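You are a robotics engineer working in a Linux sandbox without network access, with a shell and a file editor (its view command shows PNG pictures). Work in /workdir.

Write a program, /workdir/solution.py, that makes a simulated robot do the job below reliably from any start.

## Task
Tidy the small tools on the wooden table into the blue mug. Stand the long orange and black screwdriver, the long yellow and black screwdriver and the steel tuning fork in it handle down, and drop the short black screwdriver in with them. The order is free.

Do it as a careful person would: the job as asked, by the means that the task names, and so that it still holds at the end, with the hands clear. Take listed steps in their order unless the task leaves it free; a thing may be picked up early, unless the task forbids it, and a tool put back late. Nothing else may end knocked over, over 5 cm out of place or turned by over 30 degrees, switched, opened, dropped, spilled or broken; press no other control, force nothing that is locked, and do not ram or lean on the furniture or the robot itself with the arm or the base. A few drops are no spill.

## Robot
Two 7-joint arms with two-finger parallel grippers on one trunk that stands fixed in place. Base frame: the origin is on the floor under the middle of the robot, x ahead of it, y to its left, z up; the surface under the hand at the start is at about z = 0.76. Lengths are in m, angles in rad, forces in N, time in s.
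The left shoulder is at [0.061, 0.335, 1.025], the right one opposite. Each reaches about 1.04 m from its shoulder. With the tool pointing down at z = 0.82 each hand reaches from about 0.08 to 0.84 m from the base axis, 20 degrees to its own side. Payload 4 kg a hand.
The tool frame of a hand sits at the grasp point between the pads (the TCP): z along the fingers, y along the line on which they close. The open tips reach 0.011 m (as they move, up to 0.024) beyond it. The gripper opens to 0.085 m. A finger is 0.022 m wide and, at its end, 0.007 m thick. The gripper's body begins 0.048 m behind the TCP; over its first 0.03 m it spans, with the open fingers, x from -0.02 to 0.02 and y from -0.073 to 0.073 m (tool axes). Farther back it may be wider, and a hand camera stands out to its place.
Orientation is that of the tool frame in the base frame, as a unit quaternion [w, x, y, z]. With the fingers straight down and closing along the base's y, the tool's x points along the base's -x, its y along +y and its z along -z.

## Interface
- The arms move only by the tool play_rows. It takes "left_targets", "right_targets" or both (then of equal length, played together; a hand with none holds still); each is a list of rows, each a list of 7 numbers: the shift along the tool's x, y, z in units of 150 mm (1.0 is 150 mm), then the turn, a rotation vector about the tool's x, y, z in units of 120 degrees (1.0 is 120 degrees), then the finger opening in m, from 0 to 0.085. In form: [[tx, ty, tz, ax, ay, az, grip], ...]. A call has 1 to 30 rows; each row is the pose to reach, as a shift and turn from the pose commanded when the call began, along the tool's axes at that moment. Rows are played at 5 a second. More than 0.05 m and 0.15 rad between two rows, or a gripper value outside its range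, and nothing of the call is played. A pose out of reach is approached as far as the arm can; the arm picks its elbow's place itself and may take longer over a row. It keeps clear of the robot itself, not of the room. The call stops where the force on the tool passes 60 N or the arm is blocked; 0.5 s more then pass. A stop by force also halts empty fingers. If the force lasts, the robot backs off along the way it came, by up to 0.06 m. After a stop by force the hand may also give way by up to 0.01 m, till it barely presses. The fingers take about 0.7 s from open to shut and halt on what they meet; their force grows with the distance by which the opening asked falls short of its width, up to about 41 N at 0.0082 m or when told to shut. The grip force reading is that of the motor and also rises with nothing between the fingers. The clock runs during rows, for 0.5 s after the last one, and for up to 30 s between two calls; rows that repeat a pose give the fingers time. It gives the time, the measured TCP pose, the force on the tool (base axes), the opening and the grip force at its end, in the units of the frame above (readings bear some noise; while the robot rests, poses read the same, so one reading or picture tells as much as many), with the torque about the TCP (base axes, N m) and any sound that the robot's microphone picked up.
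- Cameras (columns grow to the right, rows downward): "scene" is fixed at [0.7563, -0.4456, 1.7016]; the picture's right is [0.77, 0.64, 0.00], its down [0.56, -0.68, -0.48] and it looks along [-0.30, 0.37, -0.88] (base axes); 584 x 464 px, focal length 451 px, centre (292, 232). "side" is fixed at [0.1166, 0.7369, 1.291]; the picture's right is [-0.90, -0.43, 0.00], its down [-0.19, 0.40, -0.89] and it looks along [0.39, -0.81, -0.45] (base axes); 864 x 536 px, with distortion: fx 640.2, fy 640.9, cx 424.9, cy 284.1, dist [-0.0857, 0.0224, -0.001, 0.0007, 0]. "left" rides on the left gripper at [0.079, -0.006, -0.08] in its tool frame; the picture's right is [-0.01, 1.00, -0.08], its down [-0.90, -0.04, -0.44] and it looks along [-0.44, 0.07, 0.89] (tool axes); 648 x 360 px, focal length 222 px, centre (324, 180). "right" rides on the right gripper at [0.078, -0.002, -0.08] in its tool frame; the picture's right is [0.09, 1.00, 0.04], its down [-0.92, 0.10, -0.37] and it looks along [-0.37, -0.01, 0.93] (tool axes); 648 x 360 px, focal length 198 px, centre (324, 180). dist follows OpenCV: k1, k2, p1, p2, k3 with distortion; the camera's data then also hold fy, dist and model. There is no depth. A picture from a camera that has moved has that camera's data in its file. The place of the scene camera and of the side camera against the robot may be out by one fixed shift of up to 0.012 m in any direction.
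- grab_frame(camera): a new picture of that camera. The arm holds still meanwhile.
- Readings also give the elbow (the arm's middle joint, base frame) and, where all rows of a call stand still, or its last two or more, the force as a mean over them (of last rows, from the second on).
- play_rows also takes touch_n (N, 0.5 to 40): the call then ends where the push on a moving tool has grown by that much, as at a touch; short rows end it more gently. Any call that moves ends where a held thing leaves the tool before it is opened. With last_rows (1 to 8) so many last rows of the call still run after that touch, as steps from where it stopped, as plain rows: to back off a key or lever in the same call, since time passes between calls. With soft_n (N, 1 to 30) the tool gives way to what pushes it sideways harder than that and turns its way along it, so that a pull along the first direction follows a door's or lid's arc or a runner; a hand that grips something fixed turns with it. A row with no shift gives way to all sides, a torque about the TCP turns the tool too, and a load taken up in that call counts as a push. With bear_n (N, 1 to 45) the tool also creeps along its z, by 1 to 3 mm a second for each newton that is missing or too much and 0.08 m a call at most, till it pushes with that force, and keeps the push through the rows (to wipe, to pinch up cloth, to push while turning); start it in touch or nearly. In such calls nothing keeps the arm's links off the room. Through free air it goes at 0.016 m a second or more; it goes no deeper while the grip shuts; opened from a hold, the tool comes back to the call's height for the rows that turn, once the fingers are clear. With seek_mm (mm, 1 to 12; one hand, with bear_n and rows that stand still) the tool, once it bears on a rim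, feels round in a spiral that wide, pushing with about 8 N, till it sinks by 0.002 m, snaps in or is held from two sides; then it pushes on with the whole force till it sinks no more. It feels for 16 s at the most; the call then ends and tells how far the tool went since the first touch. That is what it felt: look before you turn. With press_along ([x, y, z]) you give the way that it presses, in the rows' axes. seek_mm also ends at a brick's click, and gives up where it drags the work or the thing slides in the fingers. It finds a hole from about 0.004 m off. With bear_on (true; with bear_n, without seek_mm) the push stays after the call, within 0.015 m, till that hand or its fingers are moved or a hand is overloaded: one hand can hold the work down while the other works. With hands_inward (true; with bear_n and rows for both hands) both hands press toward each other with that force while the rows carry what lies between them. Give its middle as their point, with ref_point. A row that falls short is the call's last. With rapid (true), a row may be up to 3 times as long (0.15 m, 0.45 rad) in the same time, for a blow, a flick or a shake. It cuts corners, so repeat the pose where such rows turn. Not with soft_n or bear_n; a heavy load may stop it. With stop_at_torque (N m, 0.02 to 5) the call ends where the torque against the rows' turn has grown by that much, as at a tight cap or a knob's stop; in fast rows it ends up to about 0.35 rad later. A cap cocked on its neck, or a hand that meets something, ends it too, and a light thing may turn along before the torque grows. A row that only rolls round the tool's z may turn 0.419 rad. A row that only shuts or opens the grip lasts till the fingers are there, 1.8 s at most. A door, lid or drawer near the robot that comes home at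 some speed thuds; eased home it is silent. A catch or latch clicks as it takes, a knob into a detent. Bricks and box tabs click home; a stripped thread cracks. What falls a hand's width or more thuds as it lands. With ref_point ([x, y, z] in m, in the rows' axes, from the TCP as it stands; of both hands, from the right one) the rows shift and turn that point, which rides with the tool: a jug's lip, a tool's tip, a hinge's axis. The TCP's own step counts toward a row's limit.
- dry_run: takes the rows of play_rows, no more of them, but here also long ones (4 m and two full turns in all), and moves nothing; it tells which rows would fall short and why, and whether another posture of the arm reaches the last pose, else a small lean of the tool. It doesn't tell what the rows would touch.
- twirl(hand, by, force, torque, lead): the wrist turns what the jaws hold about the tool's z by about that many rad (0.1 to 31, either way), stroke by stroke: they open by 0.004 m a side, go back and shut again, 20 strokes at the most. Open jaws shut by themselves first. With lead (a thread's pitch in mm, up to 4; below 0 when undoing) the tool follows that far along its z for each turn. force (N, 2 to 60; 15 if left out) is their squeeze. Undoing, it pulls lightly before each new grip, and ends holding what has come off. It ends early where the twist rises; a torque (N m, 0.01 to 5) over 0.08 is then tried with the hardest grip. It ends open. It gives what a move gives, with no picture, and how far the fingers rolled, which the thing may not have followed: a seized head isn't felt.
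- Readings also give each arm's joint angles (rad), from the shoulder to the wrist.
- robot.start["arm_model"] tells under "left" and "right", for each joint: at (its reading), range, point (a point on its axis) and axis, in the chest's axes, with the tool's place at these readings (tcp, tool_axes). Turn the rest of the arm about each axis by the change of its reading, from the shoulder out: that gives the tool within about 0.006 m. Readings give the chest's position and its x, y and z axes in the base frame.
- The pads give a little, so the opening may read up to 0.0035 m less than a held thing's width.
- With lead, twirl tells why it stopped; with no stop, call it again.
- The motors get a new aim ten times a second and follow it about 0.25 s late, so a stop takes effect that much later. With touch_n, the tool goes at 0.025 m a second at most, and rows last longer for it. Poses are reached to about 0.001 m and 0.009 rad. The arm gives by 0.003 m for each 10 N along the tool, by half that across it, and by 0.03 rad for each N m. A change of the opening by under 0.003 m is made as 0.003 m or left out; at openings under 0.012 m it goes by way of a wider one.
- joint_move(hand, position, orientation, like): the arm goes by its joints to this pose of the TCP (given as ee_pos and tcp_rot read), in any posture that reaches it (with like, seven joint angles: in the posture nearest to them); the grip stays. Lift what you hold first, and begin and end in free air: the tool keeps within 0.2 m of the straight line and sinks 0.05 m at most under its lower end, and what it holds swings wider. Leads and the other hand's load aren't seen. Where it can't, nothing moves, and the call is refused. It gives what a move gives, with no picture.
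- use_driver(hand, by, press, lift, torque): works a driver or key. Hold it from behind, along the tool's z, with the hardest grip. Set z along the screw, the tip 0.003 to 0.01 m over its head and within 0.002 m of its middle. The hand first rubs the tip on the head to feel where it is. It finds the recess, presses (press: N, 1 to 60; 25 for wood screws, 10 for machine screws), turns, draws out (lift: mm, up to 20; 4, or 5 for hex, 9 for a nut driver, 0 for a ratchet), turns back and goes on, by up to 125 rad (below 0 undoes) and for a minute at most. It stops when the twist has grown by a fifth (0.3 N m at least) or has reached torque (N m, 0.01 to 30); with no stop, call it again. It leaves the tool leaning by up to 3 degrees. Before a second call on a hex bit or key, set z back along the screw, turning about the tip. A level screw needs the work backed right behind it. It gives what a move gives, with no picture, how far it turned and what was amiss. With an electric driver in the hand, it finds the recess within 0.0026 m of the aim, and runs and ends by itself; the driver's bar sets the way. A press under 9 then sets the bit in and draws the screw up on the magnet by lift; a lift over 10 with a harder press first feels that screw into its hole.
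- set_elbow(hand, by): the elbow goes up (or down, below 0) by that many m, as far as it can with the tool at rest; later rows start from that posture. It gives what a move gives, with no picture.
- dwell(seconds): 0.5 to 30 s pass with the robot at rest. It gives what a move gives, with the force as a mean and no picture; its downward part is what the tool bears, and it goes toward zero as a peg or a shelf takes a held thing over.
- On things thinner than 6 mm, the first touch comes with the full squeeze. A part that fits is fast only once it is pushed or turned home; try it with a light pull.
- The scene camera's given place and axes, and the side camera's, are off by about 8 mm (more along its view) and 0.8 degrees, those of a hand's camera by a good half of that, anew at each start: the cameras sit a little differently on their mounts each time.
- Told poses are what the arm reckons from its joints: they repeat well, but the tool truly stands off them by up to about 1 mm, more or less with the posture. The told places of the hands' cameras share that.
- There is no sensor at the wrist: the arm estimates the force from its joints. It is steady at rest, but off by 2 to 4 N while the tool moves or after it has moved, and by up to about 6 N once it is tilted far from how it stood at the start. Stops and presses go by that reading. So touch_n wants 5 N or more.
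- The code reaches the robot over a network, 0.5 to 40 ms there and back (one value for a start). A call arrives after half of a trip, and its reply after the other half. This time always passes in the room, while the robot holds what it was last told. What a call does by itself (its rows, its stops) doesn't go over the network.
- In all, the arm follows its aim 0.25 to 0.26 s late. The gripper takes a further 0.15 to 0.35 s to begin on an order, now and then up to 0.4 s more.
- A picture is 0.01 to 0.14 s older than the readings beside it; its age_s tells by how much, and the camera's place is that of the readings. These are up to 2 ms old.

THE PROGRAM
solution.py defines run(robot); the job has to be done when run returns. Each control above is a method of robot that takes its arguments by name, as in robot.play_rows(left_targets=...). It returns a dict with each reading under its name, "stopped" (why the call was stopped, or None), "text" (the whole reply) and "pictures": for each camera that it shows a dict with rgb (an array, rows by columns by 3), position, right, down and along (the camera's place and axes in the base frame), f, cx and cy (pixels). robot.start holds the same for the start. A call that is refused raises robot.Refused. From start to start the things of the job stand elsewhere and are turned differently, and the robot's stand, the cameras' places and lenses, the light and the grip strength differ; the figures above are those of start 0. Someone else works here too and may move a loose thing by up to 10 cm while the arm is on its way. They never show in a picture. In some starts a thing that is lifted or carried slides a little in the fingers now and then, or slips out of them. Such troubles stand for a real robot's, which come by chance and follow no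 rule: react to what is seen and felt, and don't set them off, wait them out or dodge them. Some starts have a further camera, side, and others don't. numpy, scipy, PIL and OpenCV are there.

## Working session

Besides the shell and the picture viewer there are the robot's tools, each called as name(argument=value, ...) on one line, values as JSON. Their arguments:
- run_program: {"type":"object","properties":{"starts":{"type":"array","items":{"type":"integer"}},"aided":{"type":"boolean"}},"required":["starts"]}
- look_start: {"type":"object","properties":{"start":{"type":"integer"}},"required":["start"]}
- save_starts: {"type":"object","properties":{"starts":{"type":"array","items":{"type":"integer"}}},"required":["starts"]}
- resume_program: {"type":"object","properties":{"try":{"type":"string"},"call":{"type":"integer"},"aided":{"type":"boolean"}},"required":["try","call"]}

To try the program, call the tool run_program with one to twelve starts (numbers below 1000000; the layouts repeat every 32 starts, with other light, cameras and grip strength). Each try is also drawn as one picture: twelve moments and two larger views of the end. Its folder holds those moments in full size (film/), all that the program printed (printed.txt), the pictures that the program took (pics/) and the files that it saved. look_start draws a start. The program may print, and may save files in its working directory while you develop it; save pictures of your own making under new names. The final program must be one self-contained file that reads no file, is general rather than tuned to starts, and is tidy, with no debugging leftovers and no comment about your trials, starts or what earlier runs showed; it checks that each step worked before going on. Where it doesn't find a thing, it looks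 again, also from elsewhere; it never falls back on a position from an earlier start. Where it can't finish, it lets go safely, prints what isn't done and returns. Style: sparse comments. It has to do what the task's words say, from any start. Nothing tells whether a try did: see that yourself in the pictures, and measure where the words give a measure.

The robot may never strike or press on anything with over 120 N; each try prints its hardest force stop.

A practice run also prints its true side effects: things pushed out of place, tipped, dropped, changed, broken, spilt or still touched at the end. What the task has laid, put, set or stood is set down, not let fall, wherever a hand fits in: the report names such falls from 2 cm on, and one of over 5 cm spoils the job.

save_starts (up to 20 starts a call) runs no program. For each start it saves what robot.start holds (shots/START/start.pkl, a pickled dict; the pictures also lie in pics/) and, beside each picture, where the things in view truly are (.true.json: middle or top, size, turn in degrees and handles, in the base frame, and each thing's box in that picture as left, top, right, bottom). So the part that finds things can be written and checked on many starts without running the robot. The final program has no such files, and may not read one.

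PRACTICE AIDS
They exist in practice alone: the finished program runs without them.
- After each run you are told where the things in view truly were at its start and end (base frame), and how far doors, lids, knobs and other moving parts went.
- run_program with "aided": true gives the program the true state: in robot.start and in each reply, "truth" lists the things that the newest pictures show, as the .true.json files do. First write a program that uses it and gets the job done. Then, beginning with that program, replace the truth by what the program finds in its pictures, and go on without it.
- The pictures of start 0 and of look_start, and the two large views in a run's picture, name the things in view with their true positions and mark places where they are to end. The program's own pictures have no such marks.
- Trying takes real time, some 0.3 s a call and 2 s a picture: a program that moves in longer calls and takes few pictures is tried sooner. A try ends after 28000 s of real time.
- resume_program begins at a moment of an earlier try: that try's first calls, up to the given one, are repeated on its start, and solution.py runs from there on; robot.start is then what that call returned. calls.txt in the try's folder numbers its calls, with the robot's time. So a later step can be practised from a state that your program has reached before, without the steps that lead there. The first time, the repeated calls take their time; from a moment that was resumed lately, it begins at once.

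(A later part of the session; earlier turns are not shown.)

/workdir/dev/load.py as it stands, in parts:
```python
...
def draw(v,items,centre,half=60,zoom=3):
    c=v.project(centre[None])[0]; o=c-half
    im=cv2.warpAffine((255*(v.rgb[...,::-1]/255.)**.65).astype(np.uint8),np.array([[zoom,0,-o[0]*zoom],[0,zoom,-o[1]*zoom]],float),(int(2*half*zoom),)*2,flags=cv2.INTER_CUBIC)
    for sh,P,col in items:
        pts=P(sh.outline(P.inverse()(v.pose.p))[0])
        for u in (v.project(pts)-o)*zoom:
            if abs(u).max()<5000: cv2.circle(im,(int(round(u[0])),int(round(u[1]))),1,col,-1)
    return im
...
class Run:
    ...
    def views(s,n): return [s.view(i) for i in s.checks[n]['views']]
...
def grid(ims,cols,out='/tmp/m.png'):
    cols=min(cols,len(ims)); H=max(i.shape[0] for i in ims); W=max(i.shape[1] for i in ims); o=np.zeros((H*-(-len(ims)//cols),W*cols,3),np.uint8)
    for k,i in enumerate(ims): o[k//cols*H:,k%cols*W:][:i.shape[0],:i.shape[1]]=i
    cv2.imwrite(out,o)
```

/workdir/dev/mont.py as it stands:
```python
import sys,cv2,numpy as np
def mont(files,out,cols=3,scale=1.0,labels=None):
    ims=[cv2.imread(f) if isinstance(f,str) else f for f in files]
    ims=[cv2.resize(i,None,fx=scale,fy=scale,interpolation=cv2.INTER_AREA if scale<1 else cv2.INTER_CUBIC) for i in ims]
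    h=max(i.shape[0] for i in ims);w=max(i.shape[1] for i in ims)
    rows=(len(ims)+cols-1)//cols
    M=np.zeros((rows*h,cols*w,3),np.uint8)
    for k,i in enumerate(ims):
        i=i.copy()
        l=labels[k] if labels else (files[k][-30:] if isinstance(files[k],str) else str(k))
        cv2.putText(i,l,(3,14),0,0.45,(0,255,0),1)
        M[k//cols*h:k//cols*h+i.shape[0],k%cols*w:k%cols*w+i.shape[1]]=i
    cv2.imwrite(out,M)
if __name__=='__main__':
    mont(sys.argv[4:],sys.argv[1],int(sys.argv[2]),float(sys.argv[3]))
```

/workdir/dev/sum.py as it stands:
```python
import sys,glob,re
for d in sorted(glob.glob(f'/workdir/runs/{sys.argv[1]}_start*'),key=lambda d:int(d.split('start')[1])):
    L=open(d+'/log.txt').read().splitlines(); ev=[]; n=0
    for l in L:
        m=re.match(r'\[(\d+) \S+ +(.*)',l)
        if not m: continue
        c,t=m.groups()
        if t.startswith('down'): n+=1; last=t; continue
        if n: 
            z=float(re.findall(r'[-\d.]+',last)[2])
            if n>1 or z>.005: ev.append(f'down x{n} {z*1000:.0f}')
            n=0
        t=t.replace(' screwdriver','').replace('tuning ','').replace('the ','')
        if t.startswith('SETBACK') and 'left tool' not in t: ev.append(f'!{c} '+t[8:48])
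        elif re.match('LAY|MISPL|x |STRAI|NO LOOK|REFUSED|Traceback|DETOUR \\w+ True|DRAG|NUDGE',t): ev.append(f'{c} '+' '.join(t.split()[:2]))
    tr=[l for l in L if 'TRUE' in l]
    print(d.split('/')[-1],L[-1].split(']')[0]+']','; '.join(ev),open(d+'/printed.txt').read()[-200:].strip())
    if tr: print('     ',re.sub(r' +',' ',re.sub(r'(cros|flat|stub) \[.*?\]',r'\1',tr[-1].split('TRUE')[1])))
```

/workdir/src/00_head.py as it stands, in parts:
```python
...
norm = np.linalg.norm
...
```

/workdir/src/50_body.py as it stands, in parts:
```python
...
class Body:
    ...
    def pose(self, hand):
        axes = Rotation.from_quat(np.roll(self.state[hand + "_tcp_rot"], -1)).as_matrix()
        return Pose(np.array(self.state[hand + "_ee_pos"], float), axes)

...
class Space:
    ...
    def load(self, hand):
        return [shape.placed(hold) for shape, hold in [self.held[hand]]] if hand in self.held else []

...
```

run_program(starts=[52,53,54,55,56,57,58,59,60,61,62,63], aided=true)

```text
start 52: the program ran to its end; ended at 439 s after 229 calls; force stops 0; side effects: none; picture: runs/029_start52/film.png
truly, at the start (base frame, m): cross screwdriver middle [0.603, 0.134, 0.776], turned -11.0 degrees; mug middle [0.758, 0.011, 0.808], turned 72.0 degrees; flat screwdriver middle [0.812, -0.128, 0.776], turned 26.0 degrees; tuning fork middle [0.599, 0.036, 0.763], turned 13.0 degrees; stubby screwdriver middle [0.34, -0.045, 0.777], turned 34.0 degrees; trumpet middle [0.468, 0.456, 0.818], turned -93.0 degrees; kitchen scale middle [0.507, -0.286, 0.769], turned -88.0 degrees; kitchen scale tare button middle [0.423, -0.345, 0.779], slid to -0.0 (shut 0.0, open 0.002); trumpet third valve middle [0.523, 0.449, 0.784], slid to -0.0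 (shut 0.0, open 0.015)
truly, at the end (base frame, m): cross screwdriver middle [0.76, 0.013, 0.869], turned 156.0 degrees; mug middle [0.76, 0.014, 0.808], turned 73.0 degrees; flat screwdriver middle [0.77, -0.023, 0.873], turned -8.0 degrees; tuning fork middle [0.782, -0.007, 0.828], turned -7.0 degrees; stubby screwdriver middle [0.73, 0.0, 0.815], turned 147.0 degrees; trumpet middle [0.468, 0.456, 0.818], turned -93.0 degrees; kitchen scale tare button middle [0.423, -0.345, 0.779], slid to -0.0 (shut 0.0, open 0.002); trumpet third valve middle [0.523, 0.449, 0.784], slid to -0.0 (shut 0.0, open 0.015); kitchen scale middle [0.507, -0.286, 0.769], turned -88.0 degrees; trumpet second valve middle [0.524, 0.474, 0.783], slid to -0.0 (shut 0.0, open 0.015)
truly, parts that move: kitchen scale tare button slides from 0 (shut) to 2 (open) mm: -0 at the start, -0 to -0 on the way, -0 at the end; trumpet third valve slides from 0 (shut) to 15 (open) mm: -0 at the start, -0 to -0 on the way, -0 at the end; trumpet second valve slides from 0 (shut) to 15 (open) mm: -0 at the start, -0 to -0 on the way, -0 at the end; trumpet first valve slides from 0 (shut) to 15 (open) mm: -0 at the start, -0 to -0 on the way, -0 at the end; trumpet case lid turns from 0 (shut) to 92 (open) degrees: -0 at the start, -0 to -0 on the way, -0 at the end

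start 53: the program ran to its end; ended at 458 s after 247 calls; force stops 0; side effects: none; picture: runs/029_start53/film.png
truly, at the start (base frame, m): cross screwdriver middle [0.57, 0.282, 0.775], turned -173.0 degrees; mug middle [0.791, 0.164, 0.808], turned 117.0 degrees; flat screwdriver middle [0.826, -0.084, 0.776], turned 18.0 degrees; tuning fork middle [0.441, 0.006, 0.763], turned 75.0 degrees; stubby screwdriver middle [0.352, -0.24, 0.777], turned 172.0 degrees; trumpet middle [0.483, 0.579, 0.818], turned -74.0 degrees; trumpet third valve middle [0.537, 0.59, 0.784], slid to -0.0 (shut 0.0, open 0.015)
truly, at the end (base frame, m): cross screwdriver middle [0.799, 0.171, 0.869], turned 71.0 degrees; mug middle [0.791, 0.164, 0.808], turned 117.0 degrees; flat screwdriver middle [0.814, 0.135, 0.874], turned 13.0 degrees; tuning fork middle [0.825, 0.155, 0.828], turned 15.0 degrees; stubby screwdriver middle [0.778, 0.138, 0.824], turned -170.0 degrees; trumpet middle [0.483, 0.579, 0.818], turned -74.0 degrees; kitchen scale tare button middle [0.516, -0.339, 0.779], slid to -0.0 (shut 0.0, open 0.002)
truly, parts that move: trumpet third valve slides from 0 (shut) to 15 (open) mm: -0 at the start, -0 to -0 on the way, -0 at the end; kitchen scale tare button slides from 0 (shut) to 2 (open) mm: -0 at the start, -0 to -0 on the way, -0 at the end; trumpet second valve slides from 0 (shut) to 15 (open) mm: -0 at the start, -0 to -0 on the way, -0 at the end; trumpet case lid turns from 0 (shut) to 92 (open) degrees: -0 at the start, -0 to -0 on the way, -0 at the end; trumpet first valve slides from 0 (shut) to 15 (open) mm: -0 at the start, -0 to -0 on the way, -0 at the end

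start 54: the program ran to its end; ended at 434 s after 247 calls; force stops 0; side effects: none; picture: runs/029_start54/film.png
truly, at the start (base frame, m): cross screwdriver middle [0.644, 0.043, 0.785], turned 6.0 degrees; mug middle [0.771, 0.161, 0.817], turned 119.0 degrees; flat screwdriver middle [0.872, -0.162, 0.785], turned 98.0 degrees; tuning fork middle [0.463, 0.143, 0.773], turned -7.0 degrees; stubby screwdriver middle [0.417, -0.035, 0.786], turned -127.0 degrees; trumpet middle [0.513, 0.499, 0.828], turned -81.0 degrees; kitchen scale tare button middle [0.492, -0.369, 0.789], slid to -0.0 (shut 0.0, open 0.002); kitchen scale middle [0.577, -0.313, 0.779], turned -89.0 degrees
truly, at the end (base frame, m): cross screwdriver middle [0.776, 0.166, 0.878], turned 178.0 degrees; mug middle [0.771, 0.164, 0.817], turned 119.0 degrees; flat screwdriver middle [0.804, 0.137, 0.883], turned 13.0 degrees; tuning fork middle [0.805, 0.157, 0.837], turned 18.0 degrees; stubby screwdriver middle [0.758, 0.141, 0.828], turned 156.0 degrees; trumpet middle [0.513, 0.499, 0.828], turned -81.0 degrees; kitchen scale tare button middle [0.492, -0.369, 0.789], slid to -0.0 (shut 0.0, open 0.002)
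truly, parts that move: kitchen scale tare button slides from 0 (shut) to 2 (open) mm: -0 at the start, -0 to -0 on the way, -0 at the end; trumpet third valve slides from 0 (shut) to 15 (open) mm: -0 at the start, -0 to -0 on the way, -0 at the end; trumpet second valve slides from 0 (shut) to 15 (open) mm: -0 at the start, -0 to -0 on the way, -0 at the end; trumpet first valve slides from 0 (shut) to 15 (open) mm: -0 at the start, -0 to -0 on the way, -0 at the end; trumpet case lid turns from 0 (shut) to 92 (open) degrees: -0 at the start, -0 to -0 on the way, -0 at the end

start 55: the program ran to its end; ended at 429 s after 222 calls; force stops 0; side effects: none; picture: runs/029_start55/film.png
truly, at the start (base frame, m): cross screwdriver middle [0.45, 0.162, 0.767], turned -130.0 degrees; mug middle [0.564, -0.015, 0.799], turned 84.0 degrees; flat screwdriver middle [0.801, -0.175, 0.767], turned -6.0 degrees; tuning fork middle [0.593, 0.236, 0.754], turned -53.0 degrees; stubby screwdriver middle [0.391, -0.193, 0.768], turned 66.0 degrees; kitchen scale tare button middle [0.554, -0.353, 0.77], slid to -0.0 (shut 0.0, open 0.002); trumpet middle [0.525, 0.562, 0.809], turned -104.0 degrees; kitchen scale middle [0.642, -0.302, 0.76], turned -92.0 degrees
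truly, at the end (base frame, m): cross screwdriver middle [0.558, -0.012, 0.86], turned 165.0 degrees; mug middle [0.564, -0.012, 0.799], turned 82.0 degrees; flat screwdriver middle [0.579, -0.042, 0.865], turned 14.0 degrees; tuning fork middle [0.587, -0.023, 0.819], turned 12.0 degrees; stubby screwdriver middle [0.538, -0.037, 0.807], turned -175.0 degrees; trumpet middle [0.525, 0.562, 0.809], turned -104.0 degrees
truly, parts that move: kitchen scale tare button slides from 0 (shut) to 2 (open) mm: -0 at the start, -0 to -0 on the way, -0 at the end; trumpet third valve slides from 0 (shut) to 15 (open) mm: -0 at the start, -0 to -0 on the way, -0 at the end; trumpet second valve slides from 0 (shut) to 15 (open) mm: -0 at the start, -0 to -0 on the way, -0 at the end; trumpet first valve slides from 0 (shut) to 15 (open) mm: -0 at the start, -0 to -0 on the way, -0 at the end; trumpet case lid turns from 0 (shut) to 92 (open) degrees: -0 at the start, -0 to -0 on the way, -0 at the end

start 56: the program ran to its end; ended at 324 s after 184 calls; force stops 0; side effects: none; picture: runs/029_start56/film.png
truly, at the start (base frame, m): cross screwdriver middle [0.628, 0.108, 0.769], turned 179.0 degrees; mug middle [0.742, 0.216, 0.801], turned -107.0 degrees; flat screwdriver middle [0.821, -0.157, 0.769], turned -121.0 degrees; tuning fork middle [0.383, -0.134, 0.757], turned -2.0 degrees; stubby screwdriver middle [0.689, 0.01, 0.77], turned -8.0 degrees; kitchen scale tare button middle [0.479, -0.336, 0.773], slid to -0.0 (shut 0.0, open 0.002); kitchen scale middle [0.567, -0.285, 0.763], turned -93.0 degrees
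truly, at the end (base frame, m): cross screwdriver middle [0.735, 0.255, 0.862], turned -173.0 degrees; mug middle [0.74, 0.223, 0.801], turned -108.0 degrees; flat screwdriver middle [0.767, 0.236, 0.867], turned 37.0 degrees; tuning fork middle [0.766, 0.256, 0.821], turned 29.0 degrees; stubby screwdriver middle [0.728, 0.223, 0.824], turned -145.0 degrees; trumpet middle [0.452, 0.602, 0.812], turned -84.0 degrees; kitchen scale tare button middle [0.479, -0.336, 0.773], slid to -0.0 (shut 0.0, open 0.002)
truly, parts that move: kitchen scale tare button slides from 0 (shut) to 2 (open) mm: -0 at the start, -0 to -0 on the way, -0 at the end; trumpet third valve slides from 0 (shut) to 15 (open) mm: -0 at the start, -0 to -0 on the way, -0 at the end; trumpet second valve slides from 0 (shut) to 15 (open) mm: -0 at the start, -0 to -0 on the way, -0 at the end; trumpet case lid turns from 0 (shut) to 92 (open) degrees: -0 at the start, -0 to -0 on the way, -0 at the end; trumpet first valve slides from 0 (shut) to 15 (open) mm: -0 at the start, -0 to -0 on the way, -0 at the end

start 57: the program ran to its end; ended at 352 s after 206 calls; force stops 0; side effects: none; picture: runs/029_start57/film.png
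truly, at the start (base frame, m): cross screwdriver middle [0.753, 0.126, 0.767], turned -27.0 degrees; mug middle [0.725, -0.054, 0.799], turned 113.0 degrees; flat screwdriver middle [0.826, -0.158, 0.767], turned -83.0 degrees; tuning fork middle [0.363, -0.021, 0.755], turned 33.0 degrees; stubby screwdriver middle [0.545, -0.09, 0.768], turned 43.0 degrees; trumpet middle [0.43, 0.544, 0.81], turned -78.0 degrees; kitchen scale middle [0.597, -0.333, 0.761], turned -86.0 degrees; kitchen scale tare button middle [0.516, -0.394, 0.771], slid to -0.0 (shut 0.0, open 0.002); trumpet second valve middle [0.481, 0.575, 0.775], slid to -0.0 (shut 0.0, open 0.015); trumpet first valve middle [0.476, 0.6, 0.774], slid to -0.0 (shut 0.0, open 0.015); trumpet third valve middle [0.486, 0.551, 0.775], slid to -0.0 (shut 0.0, open 0.015); trumpet case lid middle [0.734, 0.589, 0.889], turned to -0.0 degrees (shut 0.0, open 92.0)
truly, at the end (base frame, m): cross screwdriver middle [0.747, -0.054, 0.86], turned 129.0 degrees; mug middle [0.729, -0.051, 0.799], turned 111.0 degrees; flat screwdriver middle [0.739, -0.089, 0.865], turned -33.0 degrees; tuning fork middle [0.757, -0.083, 0.819], turned -39.0 degrees; stubby screwdriver middle [0.718, -0.052, 0.814], turned 110.0 degrees; trumpet middle [0.43, 0.544, 0.81], turned -78.0 degrees; kitchen scale tare button middle [0.516, -0.394, 0.771], slid to -0.0 (shut 0.0, open 0.002)
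truly, parts that move: kitchen scale tare button slides from 0 (shut) to 2 (open) mm: -0 at the start, -0 to -0 on the way, -0 at the end; trumpet second valve slides from 0 (shut) to 15 (open) mm: -0 at the start, -0 to -0 on the way, -0 at the end; trumpet first valve slides from 0 (shut) to 15 (open) mm: -0 at the start, -0 to -0 on the way, -0 at the end; trumpet third valve slides from 0 (shut) to 15 (open) mm: -0 at the start, -0 to -0 on the way, -0 at the end; trumpet case lid turns from 0 (shut) to 92 (open) degrees: -0 at the start, -0 to -0 on the way, -0 at the end

start 58: the program ran to its end; ended at 436 s after 238 calls; force stops 0; side effects: none; picture: runs/029_start58/film.png
truly, at the start (base frame, m): cross screwdriver middle [0.239, 0.216, 0.776], turned -122.0 degrees; mug middle [0.622, 0.097, 0.808], turned -138.0 degrees; flat screwdriver middle [0.777, -0.115, 0.776], turned -56.0 degrees; tuning fork middle [0.433, 0.14, 0.764], turned 132.0 degrees; stubby screwdriver middle [0.271, 0.01, 0.777], turned 167.0 degrees; trumpet middle [0.408, 0.478, 0.819], turned -83.0 degrees; trumpet third valve middle [0.463, 0.48, 0.784], slid to -0.0 (shut 0.0, open 0.015); trumpet second valve middle [0.46, 0.505, 0.784], slid to -0.0 (shut 0.0, open 0.015); trumpet first valve middle [0.457, 0.53, 0.784], slid to -0.0 (shut 0.0, open 0.015); kitchen scale middle [0.473, -0.295, 0.77], turned -89.0 degrees; kitchen scale tare button middle [0.388, -0.351, 0.78], slid to -0.0 (shut 0.0, open 0.002); trumpet case lid middle [0.671, 0.617, 0.899], turned to -0.0 degrees (shut 0.0, open 92.0)
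truly, at the end (base frame, m): cross screwdriver middle [0.632, 0.129, 0.869], turned -180.0 degrees; mug middle [0.621, 0.101, 0.808], turned -140.0 degrees; flat screwdriver middle [0.652, 0.1, 0.875], turned 13.0 degrees; tuning fork middle [0.66, 0.119, 0.829], turned 9.0 degrees; stubby screwdriver middle [0.62, 0.103, 0.836], turned -33.0 degrees; trumpet middle [0.408, 0.478, 0.819], turned -83.0 degrees; kitchen scale tare button middle [0.388, -0.351, 0.78], slid to -0.0 (shut 0.0, open 0.002); trumpet third valve middle [0.463, 0.48, 0.784], slid to -0.0 (shut 0.0, open 0.015); trumpet second valve middle [0.46, 0.505, 0.784], slid to -0.0 (shut 0.0, open 0.015); kitchen scale middle [0.473, -0.295, 0.77], turned -89.0 degrees
truly, parts that move: trumpet third valve slides from 0 (shut) to 15 (open) mm: -0 at the start, -0 to -0 on the way, -0 at the end; trumpet second valve slides from 0 (shut) to 15 (open) mm: -0 at the start, -0 to -0 on the way, -0 at the end; trumpet first valve slides from 0 (shut) to 15 (open) mm: -0 at the start, -0 to -0 on the way, -0 at the end; kitchen scale tare button slides from 0 (shut) to 2 (open) mm: -0 at the start, -0 to -0 on the way, -0 at the end; trumpet case lid turns from 0 (shut) to 92 (open) degrees: -0 at the start, -0 to -0 on the way, -0 at the end

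start 59: the program ran to its end; ended at 332 s after 189 calls; force stops 0; side effects: none; picture: runs/029_start59/film.png
truly, at the start (base frame, m): cross screwdriver middle [0.408, 0.026, 0.769], turned 86.0 degrees; mug middle [0.569, -0.045, 0.801], turned -158.0 degrees; flat screwdriver middle [0.707, -0.023, 0.769], turned 96.0 degrees; tuning fork middle [0.459, -0.045, 0.757], turned -94.0 degrees; stubby screwdriver middle [0.292, -0.062, 0.77], turned 14.0 degrees; kitchen scale middle [0.412, -0.243, 0.763], turned -93.0 degrees; kitchen scale tare button middle [0.323, -0.294, 0.773], slid to -0.0 (shut 0.0, open 0.002); trumpet middle [0.469, 0.549, 0.812], turned -115.0 degrees
truly, at the end (base frame, m): cross screwdriver middle [0.577, -0.022, 0.862], turned -174.0 degrees; mug middle [0.57, -0.046, 0.801], turned -154.0 degrees; flat screwdriver middle [0.605, -0.047, 0.868], turned 20.0 degrees; tuning fork middle [0.608, -0.022, 0.822], turned 30.0 degrees; stubby screwdriver middle [0.569, -0.053, 0.812], turned -153.0 degrees; trumpet middle [0.469, 0.549, 0.812], turned -115.0 degrees; kitchen scale tare button middle [0.323, -0.294, 0.773], slid to -0.0 (shut 0.0, open 0.002); kitchen scale middle [0.412, -0.243, 0.763], turned -93.0 degrees
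truly, parts that move: kitchen scale tare button slides from 0 (shut) to 2 (open) mm: -0 at the start, -0 to -0 on the way, -0 at the end; trumpet third valve slides from 0 (shut) to 15 (open) mm: -0 at the start, -0 to -0 on the way, -0 at the end; trumpet second valve slides from 0 (shut) to 15 (open) mm: -0 at the start, -0 to -0 on the way, -0 at the end; trumpet first valve slides from 0 (shut) to 15 (open) mm: -0 at the start, -0 to -0 on the way, -0 at the end; trumpet case lid turns from 0 (shut) to 92 (open) degrees: -0 at the start, -0 to -0 on the way, -0 at the end

start 60: the program ran to its end; ended at 418 s after 225 calls; force stops 0; side effects: none; picture: runs/029_start60/film.png
truly, at the start (base frame, m): cross screwdriver middle [0.535, 0.176, 0.78], turned -93.0 degrees; mug middle [0.756, 0.096, 0.813], turned 76.0 degrees; flat screwdriver middle [0.64, -0.222, 0.781], turned -68.0 degrees; tuning fork middle [0.329, 0.154, 0.768], turned -143.0 degrees; stubby screwdriver middle [0.243, -0.059, 0.782], turned 100.0 degrees; kitchen scale middle [0.401, -0.159, 0.774], turned -95.0 degrees; kitchen scale tare button middle [0.31, -0.206, 0.784], slid to -0.0 (shut 0.0, open 0.002); trumpet middle [0.463, 0.561, 0.823], turned -125.0 degrees
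truly, at the end (base frame, m): cross screwdriver middle [0.755, 0.097, 0.874], turned 155.0 degrees; mug middle [0.757, 0.098, 0.813], turned 75.0 degrees; flat screwdriver middle [0.773, 0.063, 0.877], turned -4.0 degrees; tuning fork middle [0.778, 0.08, 0.833], turned -16.0 degrees; stubby screwdriver middle [0.727, 0.082, 0.82], turned 144.0 degrees; trumpet middle [0.463, 0.561, 0.823], turned -125.0 degrees; kitchen scale tare button middle [0.31, -0.206, 0.784], slid to -0.0 (shut 0.0, open 0.002); kitchen scale middle [0.401, -0.159, 0.774], turned -95.0 degrees; trumpet third valve middle [0.506, 0.525, 0.789], slid to -0.0 (shut 0.0, open 0.015)
truly, parts that move: kitchen scale tare button slides from 0 (shut) to 2 (open) mm: -0 at the start, -0 to -0 on the way, -0 at the end; trumpet third valve slides from 0 (shut) to 15 (open) mm: -0 at the start, -0 to -0 on the way, -0 at the end; trumpet second valve slides from 0 (shut) to 15 (open) mm: -0 at the start, -0 to -0 on the way, -0 at the end; trumpet first valve slides from 0 (shut) to 15 (open) mm: -0 at the start, -0 to -0 on the way, -0 at the end; trumpet case lid turns from 0 (shut) to 92 (open) degrees: -0 at the start, -0 to -0 on the way, -0 at the end

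start 61: the program ran to its end; ended at 412 s after 226 calls; force stops 0; side effects: none; picture: runs/029_start61/film.png
truly, at the start (base frame, m): cross screwdriver middle [0.431, 0.287, 0.784], turned -153.0 degrees; mug middle [0.841, 0.192, 0.816], turned -41.0 degrees; flat screwdriver middle [0.826, -0.12, 0.784], turned 64.0 degrees; tuning fork middle [0.668, 0.159, 0.772], turned 31.0 degrees; stubby screwdriver middle [0.367, -0.223, 0.785], turned 1.0 degrees; kitchen scale tare button middle [0.477, -0.265, 0.788], slid to -0.0 (shut 0.0, open 0.002); kitchen scale middle [0.569, -0.22, 0.778], turned -96.0 degrees
truly, at the end (base frame, m): cross screwdriver middle [0.82, 0.216, 0.877], turned -154.0 degrees; mug middle [0.84, 0.19, 0.816], turned -39.0 degrees; flat screwdriver middle [0.846, 0.193, 0.883], turned 26.0 degrees; tuning fork middle [0.85, 0.214, 0.836], turned 24.0 degrees; stubby screwdriver middle [0.804, 0.191, 0.824], turned 174.0 degrees; kitchen scale tare button middle [0.477, -0.265, 0.788], slid to -0.0 (shut 0.0, open 0.002); trumpet middle [0.516, 0.657, 0.827], turned -109.0 degrees
truly, parts that move: kitchen scale tare button slides from 0 (shut) to 2 (open) mm: -0 at the start, -0 to -0 on the way, -0 at the end; trumpet third valve slides from 0 (shut) to 15 (open) mm: -0 at the start, -0 to -0 on the way, -0 at the end; trumpet case lid turns from 0 (shut) to 92 (open) degrees: -0 at the start, -0 to -0 on the way, -0 at the end

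start 62: the program ran to its end; ended at 429 s after 255 calls; force stops 0; side effects: none; picture: runs/029_start62/film.png
truly, at the start (base frame, m): cross screwdriver middle [0.751, 0.247, 0.778], turned 19.0 degrees; mug middle [0.787, 0.105, 0.81], turned 64.0 degrees; flat screwdriver middle [0.871, -0.197, 0.778], turned 72.0 degrees; tuning fork middle [0.673, -0.013, 0.766], turned 77.0 degrees; stubby screwdriver middle [0.34, -0.128, 0.779], turned -92.0 degrees; trumpet middle [0.477, 0.632, 0.821], turned -100.0 degrees; kitchen scale tare button middle [0.493, -0.268, 0.782], slid to -0.0 (shut 0.0, open 0.002); kitchen scale middle [0.582, -0.218, 0.772], turned -93.0 degrees; trumpet third valve middle [0.531, 0.618, 0.786], slid to -0.0 (shut 0.0, open 0.015); trumpet second valve middle [0.535, 0.643, 0.786], slid to -0.0 (shut 0.0, open 0.015)
truly, at the end (base frame, m): cross screwdriver middle [0.776, 0.108, 0.872], turned -179.0 degrees; mug middle [0.785, 0.106, 0.81], turned 60.0 degrees; flat screwdriver middle [0.796, 0.076, 0.876], turned 8.0 degrees; tuning fork middle [0.801, 0.102, 0.831], turned 12.0 degrees; stubby screwdriver middle [0.756, 0.086, 0.837], turned -148.0 degrees; trumpet middle [0.477, 0.632, 0.821], turned -100.0 degrees; kitchen scale tare button middle [0.493, -0.268, 0.782], slid to -0.0 (shut 0.0, open 0.002)
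truly, parts that move: kitchen scale tare button slides from 0 (shut) to 2 (open) mm: -0 at the start, -0 to -0 on the way, -0 at the end; trumpet third valve slides from 0 (shut) to 15 (open) mm: -0 at the start, -0 to -0 on the way, -0 at the end; trumpet second valve slides from 0 (shut) to 15 (open) mm: -0 at the start, -0 to -0 on the way, -0 at the end; trumpet case lid turns from 0 (shut) to 92 (open) degrees: -0 at the start, -0 to -0 on the way, -0 at the end

start 63: the program ran to its end; ended at 480 s after 251 calls; force stops 0; side effects: none; picture: runs/029_start63/film.png
truly, at the start (base frame, m): cross screwdriver middle [0.799, -0.299, 0.772], turned 169.0 degrees; mug middle [0.705, 0.01, 0.804], turned 106.0 degrees; flat screwdriver middle [0.423, 0.284, 0.772], turned 9.0 degrees; tuning fork middle [0.584, 0.015, 0.76], turned -102.0 degrees; stubby screwdriver middle [0.604, -0.182, 0.773], turned 167.0 degrees; kitchen scale tare button middle [0.44, -0.388, 0.776], slid to -0.0 (shut 0.0, open 0.002); kitchen scale middle [0.522, -0.327, 0.766], turned -86.0 degrees
truly, at the end (base frame, m): cross screwdriver middle [0.72, 0.013, 0.866], turned -4.0 degrees; mug middle [0.707, 0.013, 0.804], turned 106.0 degrees; flat screwdriver middle [0.724, -0.021, 0.871], turned -4.0 degrees; tuning fork middle [0.739, -0.001, 0.825], turned 2.0 degrees; stubby screwdriver middle [0.687, -0.001, 0.813], turned 157.0 degrees; trumpet middle [0.437, 0.572, 0.815], turned -106.0 degrees; kitchen scale tare button middle [0.44, -0.388, 0.776], slid to -0.0 (shut 0.0, open 0.002); kitchen scale middle [0.522, -0.327, 0.766], turned -86.0 degrees
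truly, parts that move: kitchen scale tare button slides from 0 (shut) to 2 (open) mm: -0 at the start, -0 to -0 on the way, -0 at the end; trumpet third valve slides from 0 (shut) to 15 (open) mm: -0 at the start, -0 to -0 on the way, -0 at the end; trumpet second valve slides from 0 (shut) to 15 (open) mm: -0 at the start, -0 to -0 on the way, -0 at the end; trumpet first valve slides from 0 (shut) to 15 (open) mm: -0 at the start, -0 to -0 on the way, -0 at the end; trumpet case lid turns from 0 (shut) to 92 (open) degrees: -0 at the start, -0 to -0 on the way, -0 at the end
```

```bash
cd /workdir && python3 dev/sum.py 029; tail -12 runs/029_start58/log.txt | cut -c1-200; ls runs/029_start58/pics | tail -6
```

```text
029_start52 [229 439s] !110 yellow is not where it was; 127 LAY yellow; !133 yellow had to be laid down again; down x3 2 
       mug [2. 3. 0.] 0 | cros [ 1 17 109] 93 | flat [ 20 -15 113] 102 | tuni [27 3 68] 83 | stub [-25 -3 55] 78
029_start53 [247 458s] !30 fork slipped out of fingers; !89 orange slipped out of fingers; 155 LAY yellow; !162 yellow had to be laid down again 
       mug [-1. 0. 0.] 0 | cros [ 6 22 109] 94 | flat [ 11 -17 114] 85 | tuni [27 0 68] 80 | stub [-23 -4 64] 78
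029_start54 [247 434s] !118 yellow slipped out of fingers; !134 fingers did not get round yellow; 147 LAY yellow; !153 yellow had to be laid down again; !157 yellow is not where it was 
       mug [0. 3. 0.] 0 | cros [ 1 18 108] 93 | flat [ 21 -17 113] 103 | tuni [27 2 67] 80 | stub [-23 -2 58] 81
029_start55 [222 429s] 116 LAY yellow; !123 yellow had to be laid down again; 145 REFUSED joint_move 
       mug [-1. 3. 0.] 0 | cros [ 1 18 109] 93 | flat [ 14 -16 114] 81 | tuni [26 0 68] 81 | stub [-25 -1 56] 78
029_start56 [184 324s] 73 REFUSED joint_move; 160 NO LOOKOUT; !163 tool has turned in fingers; 165 NO LOOKOUT 
       mug [-2. 7. 0.] 0 | cros [ 3 18 108] 93 | flat [ 12 -18 113] 77 | tuni [26 -3 67] 81 | stub [-24 0 70] 77
029_start57 [206 352s] down x2 2; 74 LAY orange; !81 orange had to be laid down again 
       mug [3. 3. 0.] 0 | cros [ 3 18 108] 93 | flat [ 14 -17 113] 77 | tuni [26 -3 67] 81 | stub [-23 5 62] 80
029_start58 [238 436s] !118 fingers did not get round yellow; 130 LAY yellow; !136 yellow had to be laid down again; down x3 0; !194 short slipped out of fingers 
       mug [-1. 4. 0.] 0 | cros [ 2 17 108] 93 | flat [ 14 -17 114] 80 | tuni [26 0 68] 82 | stub [-17 -5 75] 85
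029_start59 [189 332s] !64 orange is not where it was; 122 REFUSED joint_move; 169 NO LOOKOUT 
       mug [0. 0. 0.] 0 | cros [ 0 19 108] 93 | flat [ 12 -17 114] 84 | tuni [27 3 68] 82 | stub [-22 -4 58] 82
029_start60 [225 418s] !115 yellow slipped out of fingers; down x3 0; 176 LAY short; !182 short had to be laid down again 
       mug [1. 2. 0.] 0 | cros [ 3 16 109] 92 | flat [ 21 -18 112] 105 | tuni [26 -1 68] 82 | stub [-25 1 55] 76
029_start61 [226 412s] !27 fork is not where it was; 126 LAY yellow; !132 yellow had to be laid down again; down x2 0 
       mug [-1. -2. 0.] 0 | cros [ 2 16 108] 93 | flat [ 13 -17 114] 81 | tuni [27 -1 67] 81 | stub [-24 2 55] 79
029_start62 [255 430s] !27 fork is not where it was; 101 LAY orange; !108 orange had to be laid down again; 160 LAY yellow; !166 yellow had to be laid down again; down x2 0 
       mug [-3. 2. 0.] 0 | cros [ 9 15 109] 90 | flat [ 10 -23 113] 81 | tuni [27 -3 68] 82 | stub [-20 6 74] 83
029_start63 [251 480s] !27 fork is not where it was; 159 STRAIGHTEN yellow; 182 STRAIGHTEN orange 
       mug [2. 3. 0.] 0 | cros [ 8 17 109] 86 | flat [ 12 -17 114] 80 | tuni [27 3 68] 82 | stub [-25 3 56] 78
[223 398s] #52 held short  q 0.67 seen 1.56 d [1 0 0] [ 0 -1  0] H [ 0  0 18]
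[223 398s] #53 mug mug q 0.92 seen 0.43 d [0 1 0] [0 0 0] ERR [-0.5  0.2 -0. ]
[223 398s]   leeway short screwdriver [29, 0, 2]
[225 405s] down [ 0.0007  0.0001 -0.0022] [-2.3, 0.8, -5.0] 0.0315
[225 405s]   TRUE mug [-1.  4.  0.] 0 | cros [ 6 16 52] [  2  17 108] 93 | flat [  4 -17  54] [ 13 -17 114] 81 | tuni [26  0 68] 82 | stub [-19  -2 123] [-18  -6  97] 83
[232 411s]   TRUE mug [-1.  4.  0.] 0 | cros [ 6 16 52] [  2  17 108] 93 | flat [  4 -16  54] [ 14 -17 114] 80 | tuni [26  0 68] 82 | stub [-19  -3 101] [-17  -5  75] 85
[232 411s] #54 mug mug q 0.81 seen 0.77 d [ 0 -1  0] [0 0 0] ERR [-0.3 -0.8 -0.9]
[232 411s] #55 standing short  q 0.64 seen 0.65 d [ 11   0 -10] [  6 -38  15] H [ 2  3 17] AT [[-19, -5, 104], [26, -19, 46]]
[232 411s] #56 standing yellow q 0.73 seen 0.77 d [0 0 1] [ 1 -1  0] H [ 2 -1 47] AT [[1, -16, 24], [16, -16, 96]]
[232 411s] #57 standing orange q 0.65 seen 0.85 d [ 1 -1  0] [ 0 -1  0] H [ 1  1 47] AT [[6, 16, 21], [7, 18, 95]]
[232 411s] #58 standing tuning q 0.67 seen 0.49 d [5 3 1] [ 1 -2  0] ERR [ 3.4  3.6 -2.2] AT [[30, 6, 21], [32, 1, 95]]
[238 436s] end 253 MB 79 cpu
256_left.json
256_left.png
257_right.json
257_right.png
258_scene.json
258_scene.png
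```

```bash
cd /workdir && python3 - <<'EOF'
exec(open('/workdir/dev/load.py').read())
ims=[]
for name in '029_start58','029_start62','029_start52':
    r=Run(name); n=max(k for k,c in r.checks.items() if c['tag']=='standing' and 'short' in c['shape'])
    for v in r.views(n):
        c=r.checks[n]['mug']+Z*.09; h=.075*v.f[0]/norm(v.pose.p-c)
        ims.append(cv2.resize(draw(v,[],c,h,150/h),(300,300)))
grid(ims,3)
EOF
for d in runs/024_* runs/029_*; do grep TRUE $d/log.txt | tail -2 | sed 's/.*TRUE mug[^|]*//; s/  */ /g' | awk -v d=${d#runs/} 'NR==1{split($0,a,"stub"); s=a[2]} NR==2{print d, $0, " FROM", s}'; done
```

```text
024_start10 | cros [ 5 17 52] [ 2 19 108] 93 | flat [ 3 -15 54] [ 16 -15 113] 77 | tuni [27 1 67] 81 | stub [-19 -1 88] [-25 2 63] 78  FROM  [-19 1 121] [-23 1 95] 84
024_start12 | cros [ 6 16 52] [ 3 17 108] 92 | flat [ 5 -17 54] [ 12 -17 114] 82 | tuni [27 -1 67] 81 | stub [-18 -1 80] [-24 -2 55] 78  FROM  [-18 -4 121] [-22 -4 95] 83
024_start17 | cros [ 7 15 52] [ 3 17 108] 93 | flat [ 4 -16 54] [ 16 -16 113] 78 | tuni [27 0 68] 81 | stub [-18 -3 83] [-24 1 58] 77  FROM  [-17 -1 121] [-20 -1 95] 83
024_start18 | cros [ 7 16 52] [ 3 17 109] 93 | flat [ 1 -16 53] [ 19 -13 111] 92 | tuni [26 0 68] 82 | stub [-19 -2 92] [-23 5 67] 81  FROM  [-16 0 122] [-19 0 96] 83
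024_start32 | cros [ 7 17 52] [ 4 20 108] 93 | flat [ -1 -15 54] [ 15 -20 112] 77 | tuni [27 0 67] 81 | stub [-18 0 93] [-24 6 69] 77  FROM  [-16 0 119] [-21 1 93] 82
024_start33 | cros [ 5 17 52] [ 2 18 109] 93 | flat [ 6 -15 54] [ 15 -15 114] 80 | tuni [28 1 68] 82 | stub [-17 -2 84] [-22 -1 59] 81  FROM  [-16 -6 123] [-18 -9 97] 83
024_start34 | cros [ 7 16 53] [ 10 13 109] 94 | flat [ 2 -16 55] [ 14 -18 114] 78 | tuni [27 -2 68] 82 | stub [-17 -5 91] [-24 1 67] 77  FROM  [-18 1 122] [-22 0 96] 83
024_start35 | cros [ 5 17 53] [ 2 18 109] 93 | flat [ 5 -15 55] [ 16 -15 114] 79 | tuni [26 1 68] 80 | stub [-18 -4 87] [-24 0 63] 75  FROM  [-17 -1 122] [-21 -1 96] 83
024_start38 | cros [ 6 16 52] [ 2 18 109] 93 | flat [ 1 -16 54] [ 14 -17 113] 77 | tuni [26 -1 68] 81 | stub [-20 -1 94] [-25 -2 69] 77  FROM  [-18 -4 122] [-22 -4 96] 83
024_start41 | cros [ 4 16 52] [ 1 17 108] 92 | flat [ 7 -16 54] [ 15 -15 114] 82 | tuni [26 1 67] 80 | stub [-19 -3 80] [-24 -3 55] 80  FROM  [-18 -4 121] [-22 -3 95] 83
024_start45 | cros [ 5 16 52] [ 2 17 109] 93 | flat [ 5 -17 55] [ 10 -16 115] 86 | tuni [26 0 68] 80 | stub [-19 -2 81] [-24 -2 56] 80  FROM  [-17 -7 120] [-21 -7 94] 82
024_start8 | cros [ 5 16 52] [ 2 18 108] 93 | flat [ 4 -16 54] [ 16 -16 113] 79 | tuni [27 1 68] 81 | stub [-18 -4 84] [-25 -2 59] 75  FROM  [-17 -2 118] [-21 -2 93] 83
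029_start52 | cros [ 4 16 52] [ 1 17 109] 93 | flat [ 7 -17 54] [ 20 -15 113] 102 | tuni [27 3 68] 83 | stub [-18 -5 81] [-25 -3 55] 78  FROM  [-18 -2 121] [-21 -1 96] 85
029_start53 | cros [ 2 18 52] [ 6 22 109] 94 | flat [ 6 -16 54] [ 11 -17 114] 85 | tuni [27 0 68] 80 | stub [-17 -5 89] [-23 -4 64] 78  FROM  [-15 -3 123] [-19 -3 97] 84
029_start54 | cros [ 5 17 52] [ 1 18 108] 93 | flat [ 6 -17 54] [ 21 -17 113] 103 | tuni [27 2 67] 80 | stub [-18 -5 83] [-23 -2 58] 81  FROM  [-15 -5 121] [-18 -5 95] 87
029_start55 | cros [ 5 17 52] [ 1 18 109] 93 | flat [ 4 -16 55] [ 14 -16 114] 81 | tuni [26 0 68] 81 | stub [-19 -3 81] [-25 -1 56] 78  FROM  [-15 -5 121] [-20 -5 96] 83
029_start56 | cros [ 7 16 52] [ 3 18 108] 93 | flat [ -1 -16 54] [ 12 -18 113] 77 | tuni [26 -3 67] 81 | stub [-17 -1 95] [-24 0 70] 77  FROM  [-14 1 117] [-22 0 92] 72
029_start57 | cros [ 7 17 52] [ 3 18 108] 93 | flat [ 1 -16 54] [ 14 -17 113] 77 | tuni [26 -3 67] 81 | stub [-18 1 87] [-23 5 62] 80  FROM  [-17 1 121] [-21 1 95] 83
029_start58 | cros [ 6 16 52] [ 2 17 108] 93 | flat [ 4 -16 54] [ 14 -17 114] 80 | tuni [26 0 68] 82 | stub [-19 -3 101] [-17 -5 75] 85  FROM  [-19 -2 123] [-18 -6 97] 83
029_start59 | cros [ 4 17 52] [ 0 19 108] 93 | flat [ 7 -16 54] [ 12 -17 114] 84 | tuni [27 3 68] 82 | stub [-18 -5 84] [-22 -4 58] 82  FROM  [-17 -4 120] [-22 -3 94] 81
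029_start60 | cros [ 6 15 52] [ 3 16 109] 92 | flat [ 4 -17 54] [ 21 -18 112] 105 | tuni [26 -1 68] 82 | stub [-19 -4 80] [-25 1 55] 76  FROM  [-19 -1 120] [-23 -2 94] 82
029_start61 | cros [ 6 16 52] [ 2 16 108] 93 | flat [ 4 -16 54] [ 13 -17 114] 81 | tuni [27 -1 67] 81 | stub [-19 -2 80] [-24 2 55] 79  FROM  [-19 -2 122] [-21 -3 96] 84
029_start62 | cros [ 9 15 52] [ 9 15 109] 90 | flat [ -3 -16 54] [ 10 -23 113] 81 | tuni [27 -3 68] 82 | stub [-16 6 100] [-20 6 74] 83  FROM  [-17 7 121] [-20 6 96] 84
029_start63 | cros [ 4 17 53] [ 8 17 109] 86 | flat [ 2 -17 54] [ 12 -17 114] 80 | tuni [27 3 68] 82 | stub [-19 1 81] [-25 3 56] 78  FROM  [-16 1 123] [-19 1 97] 84
```

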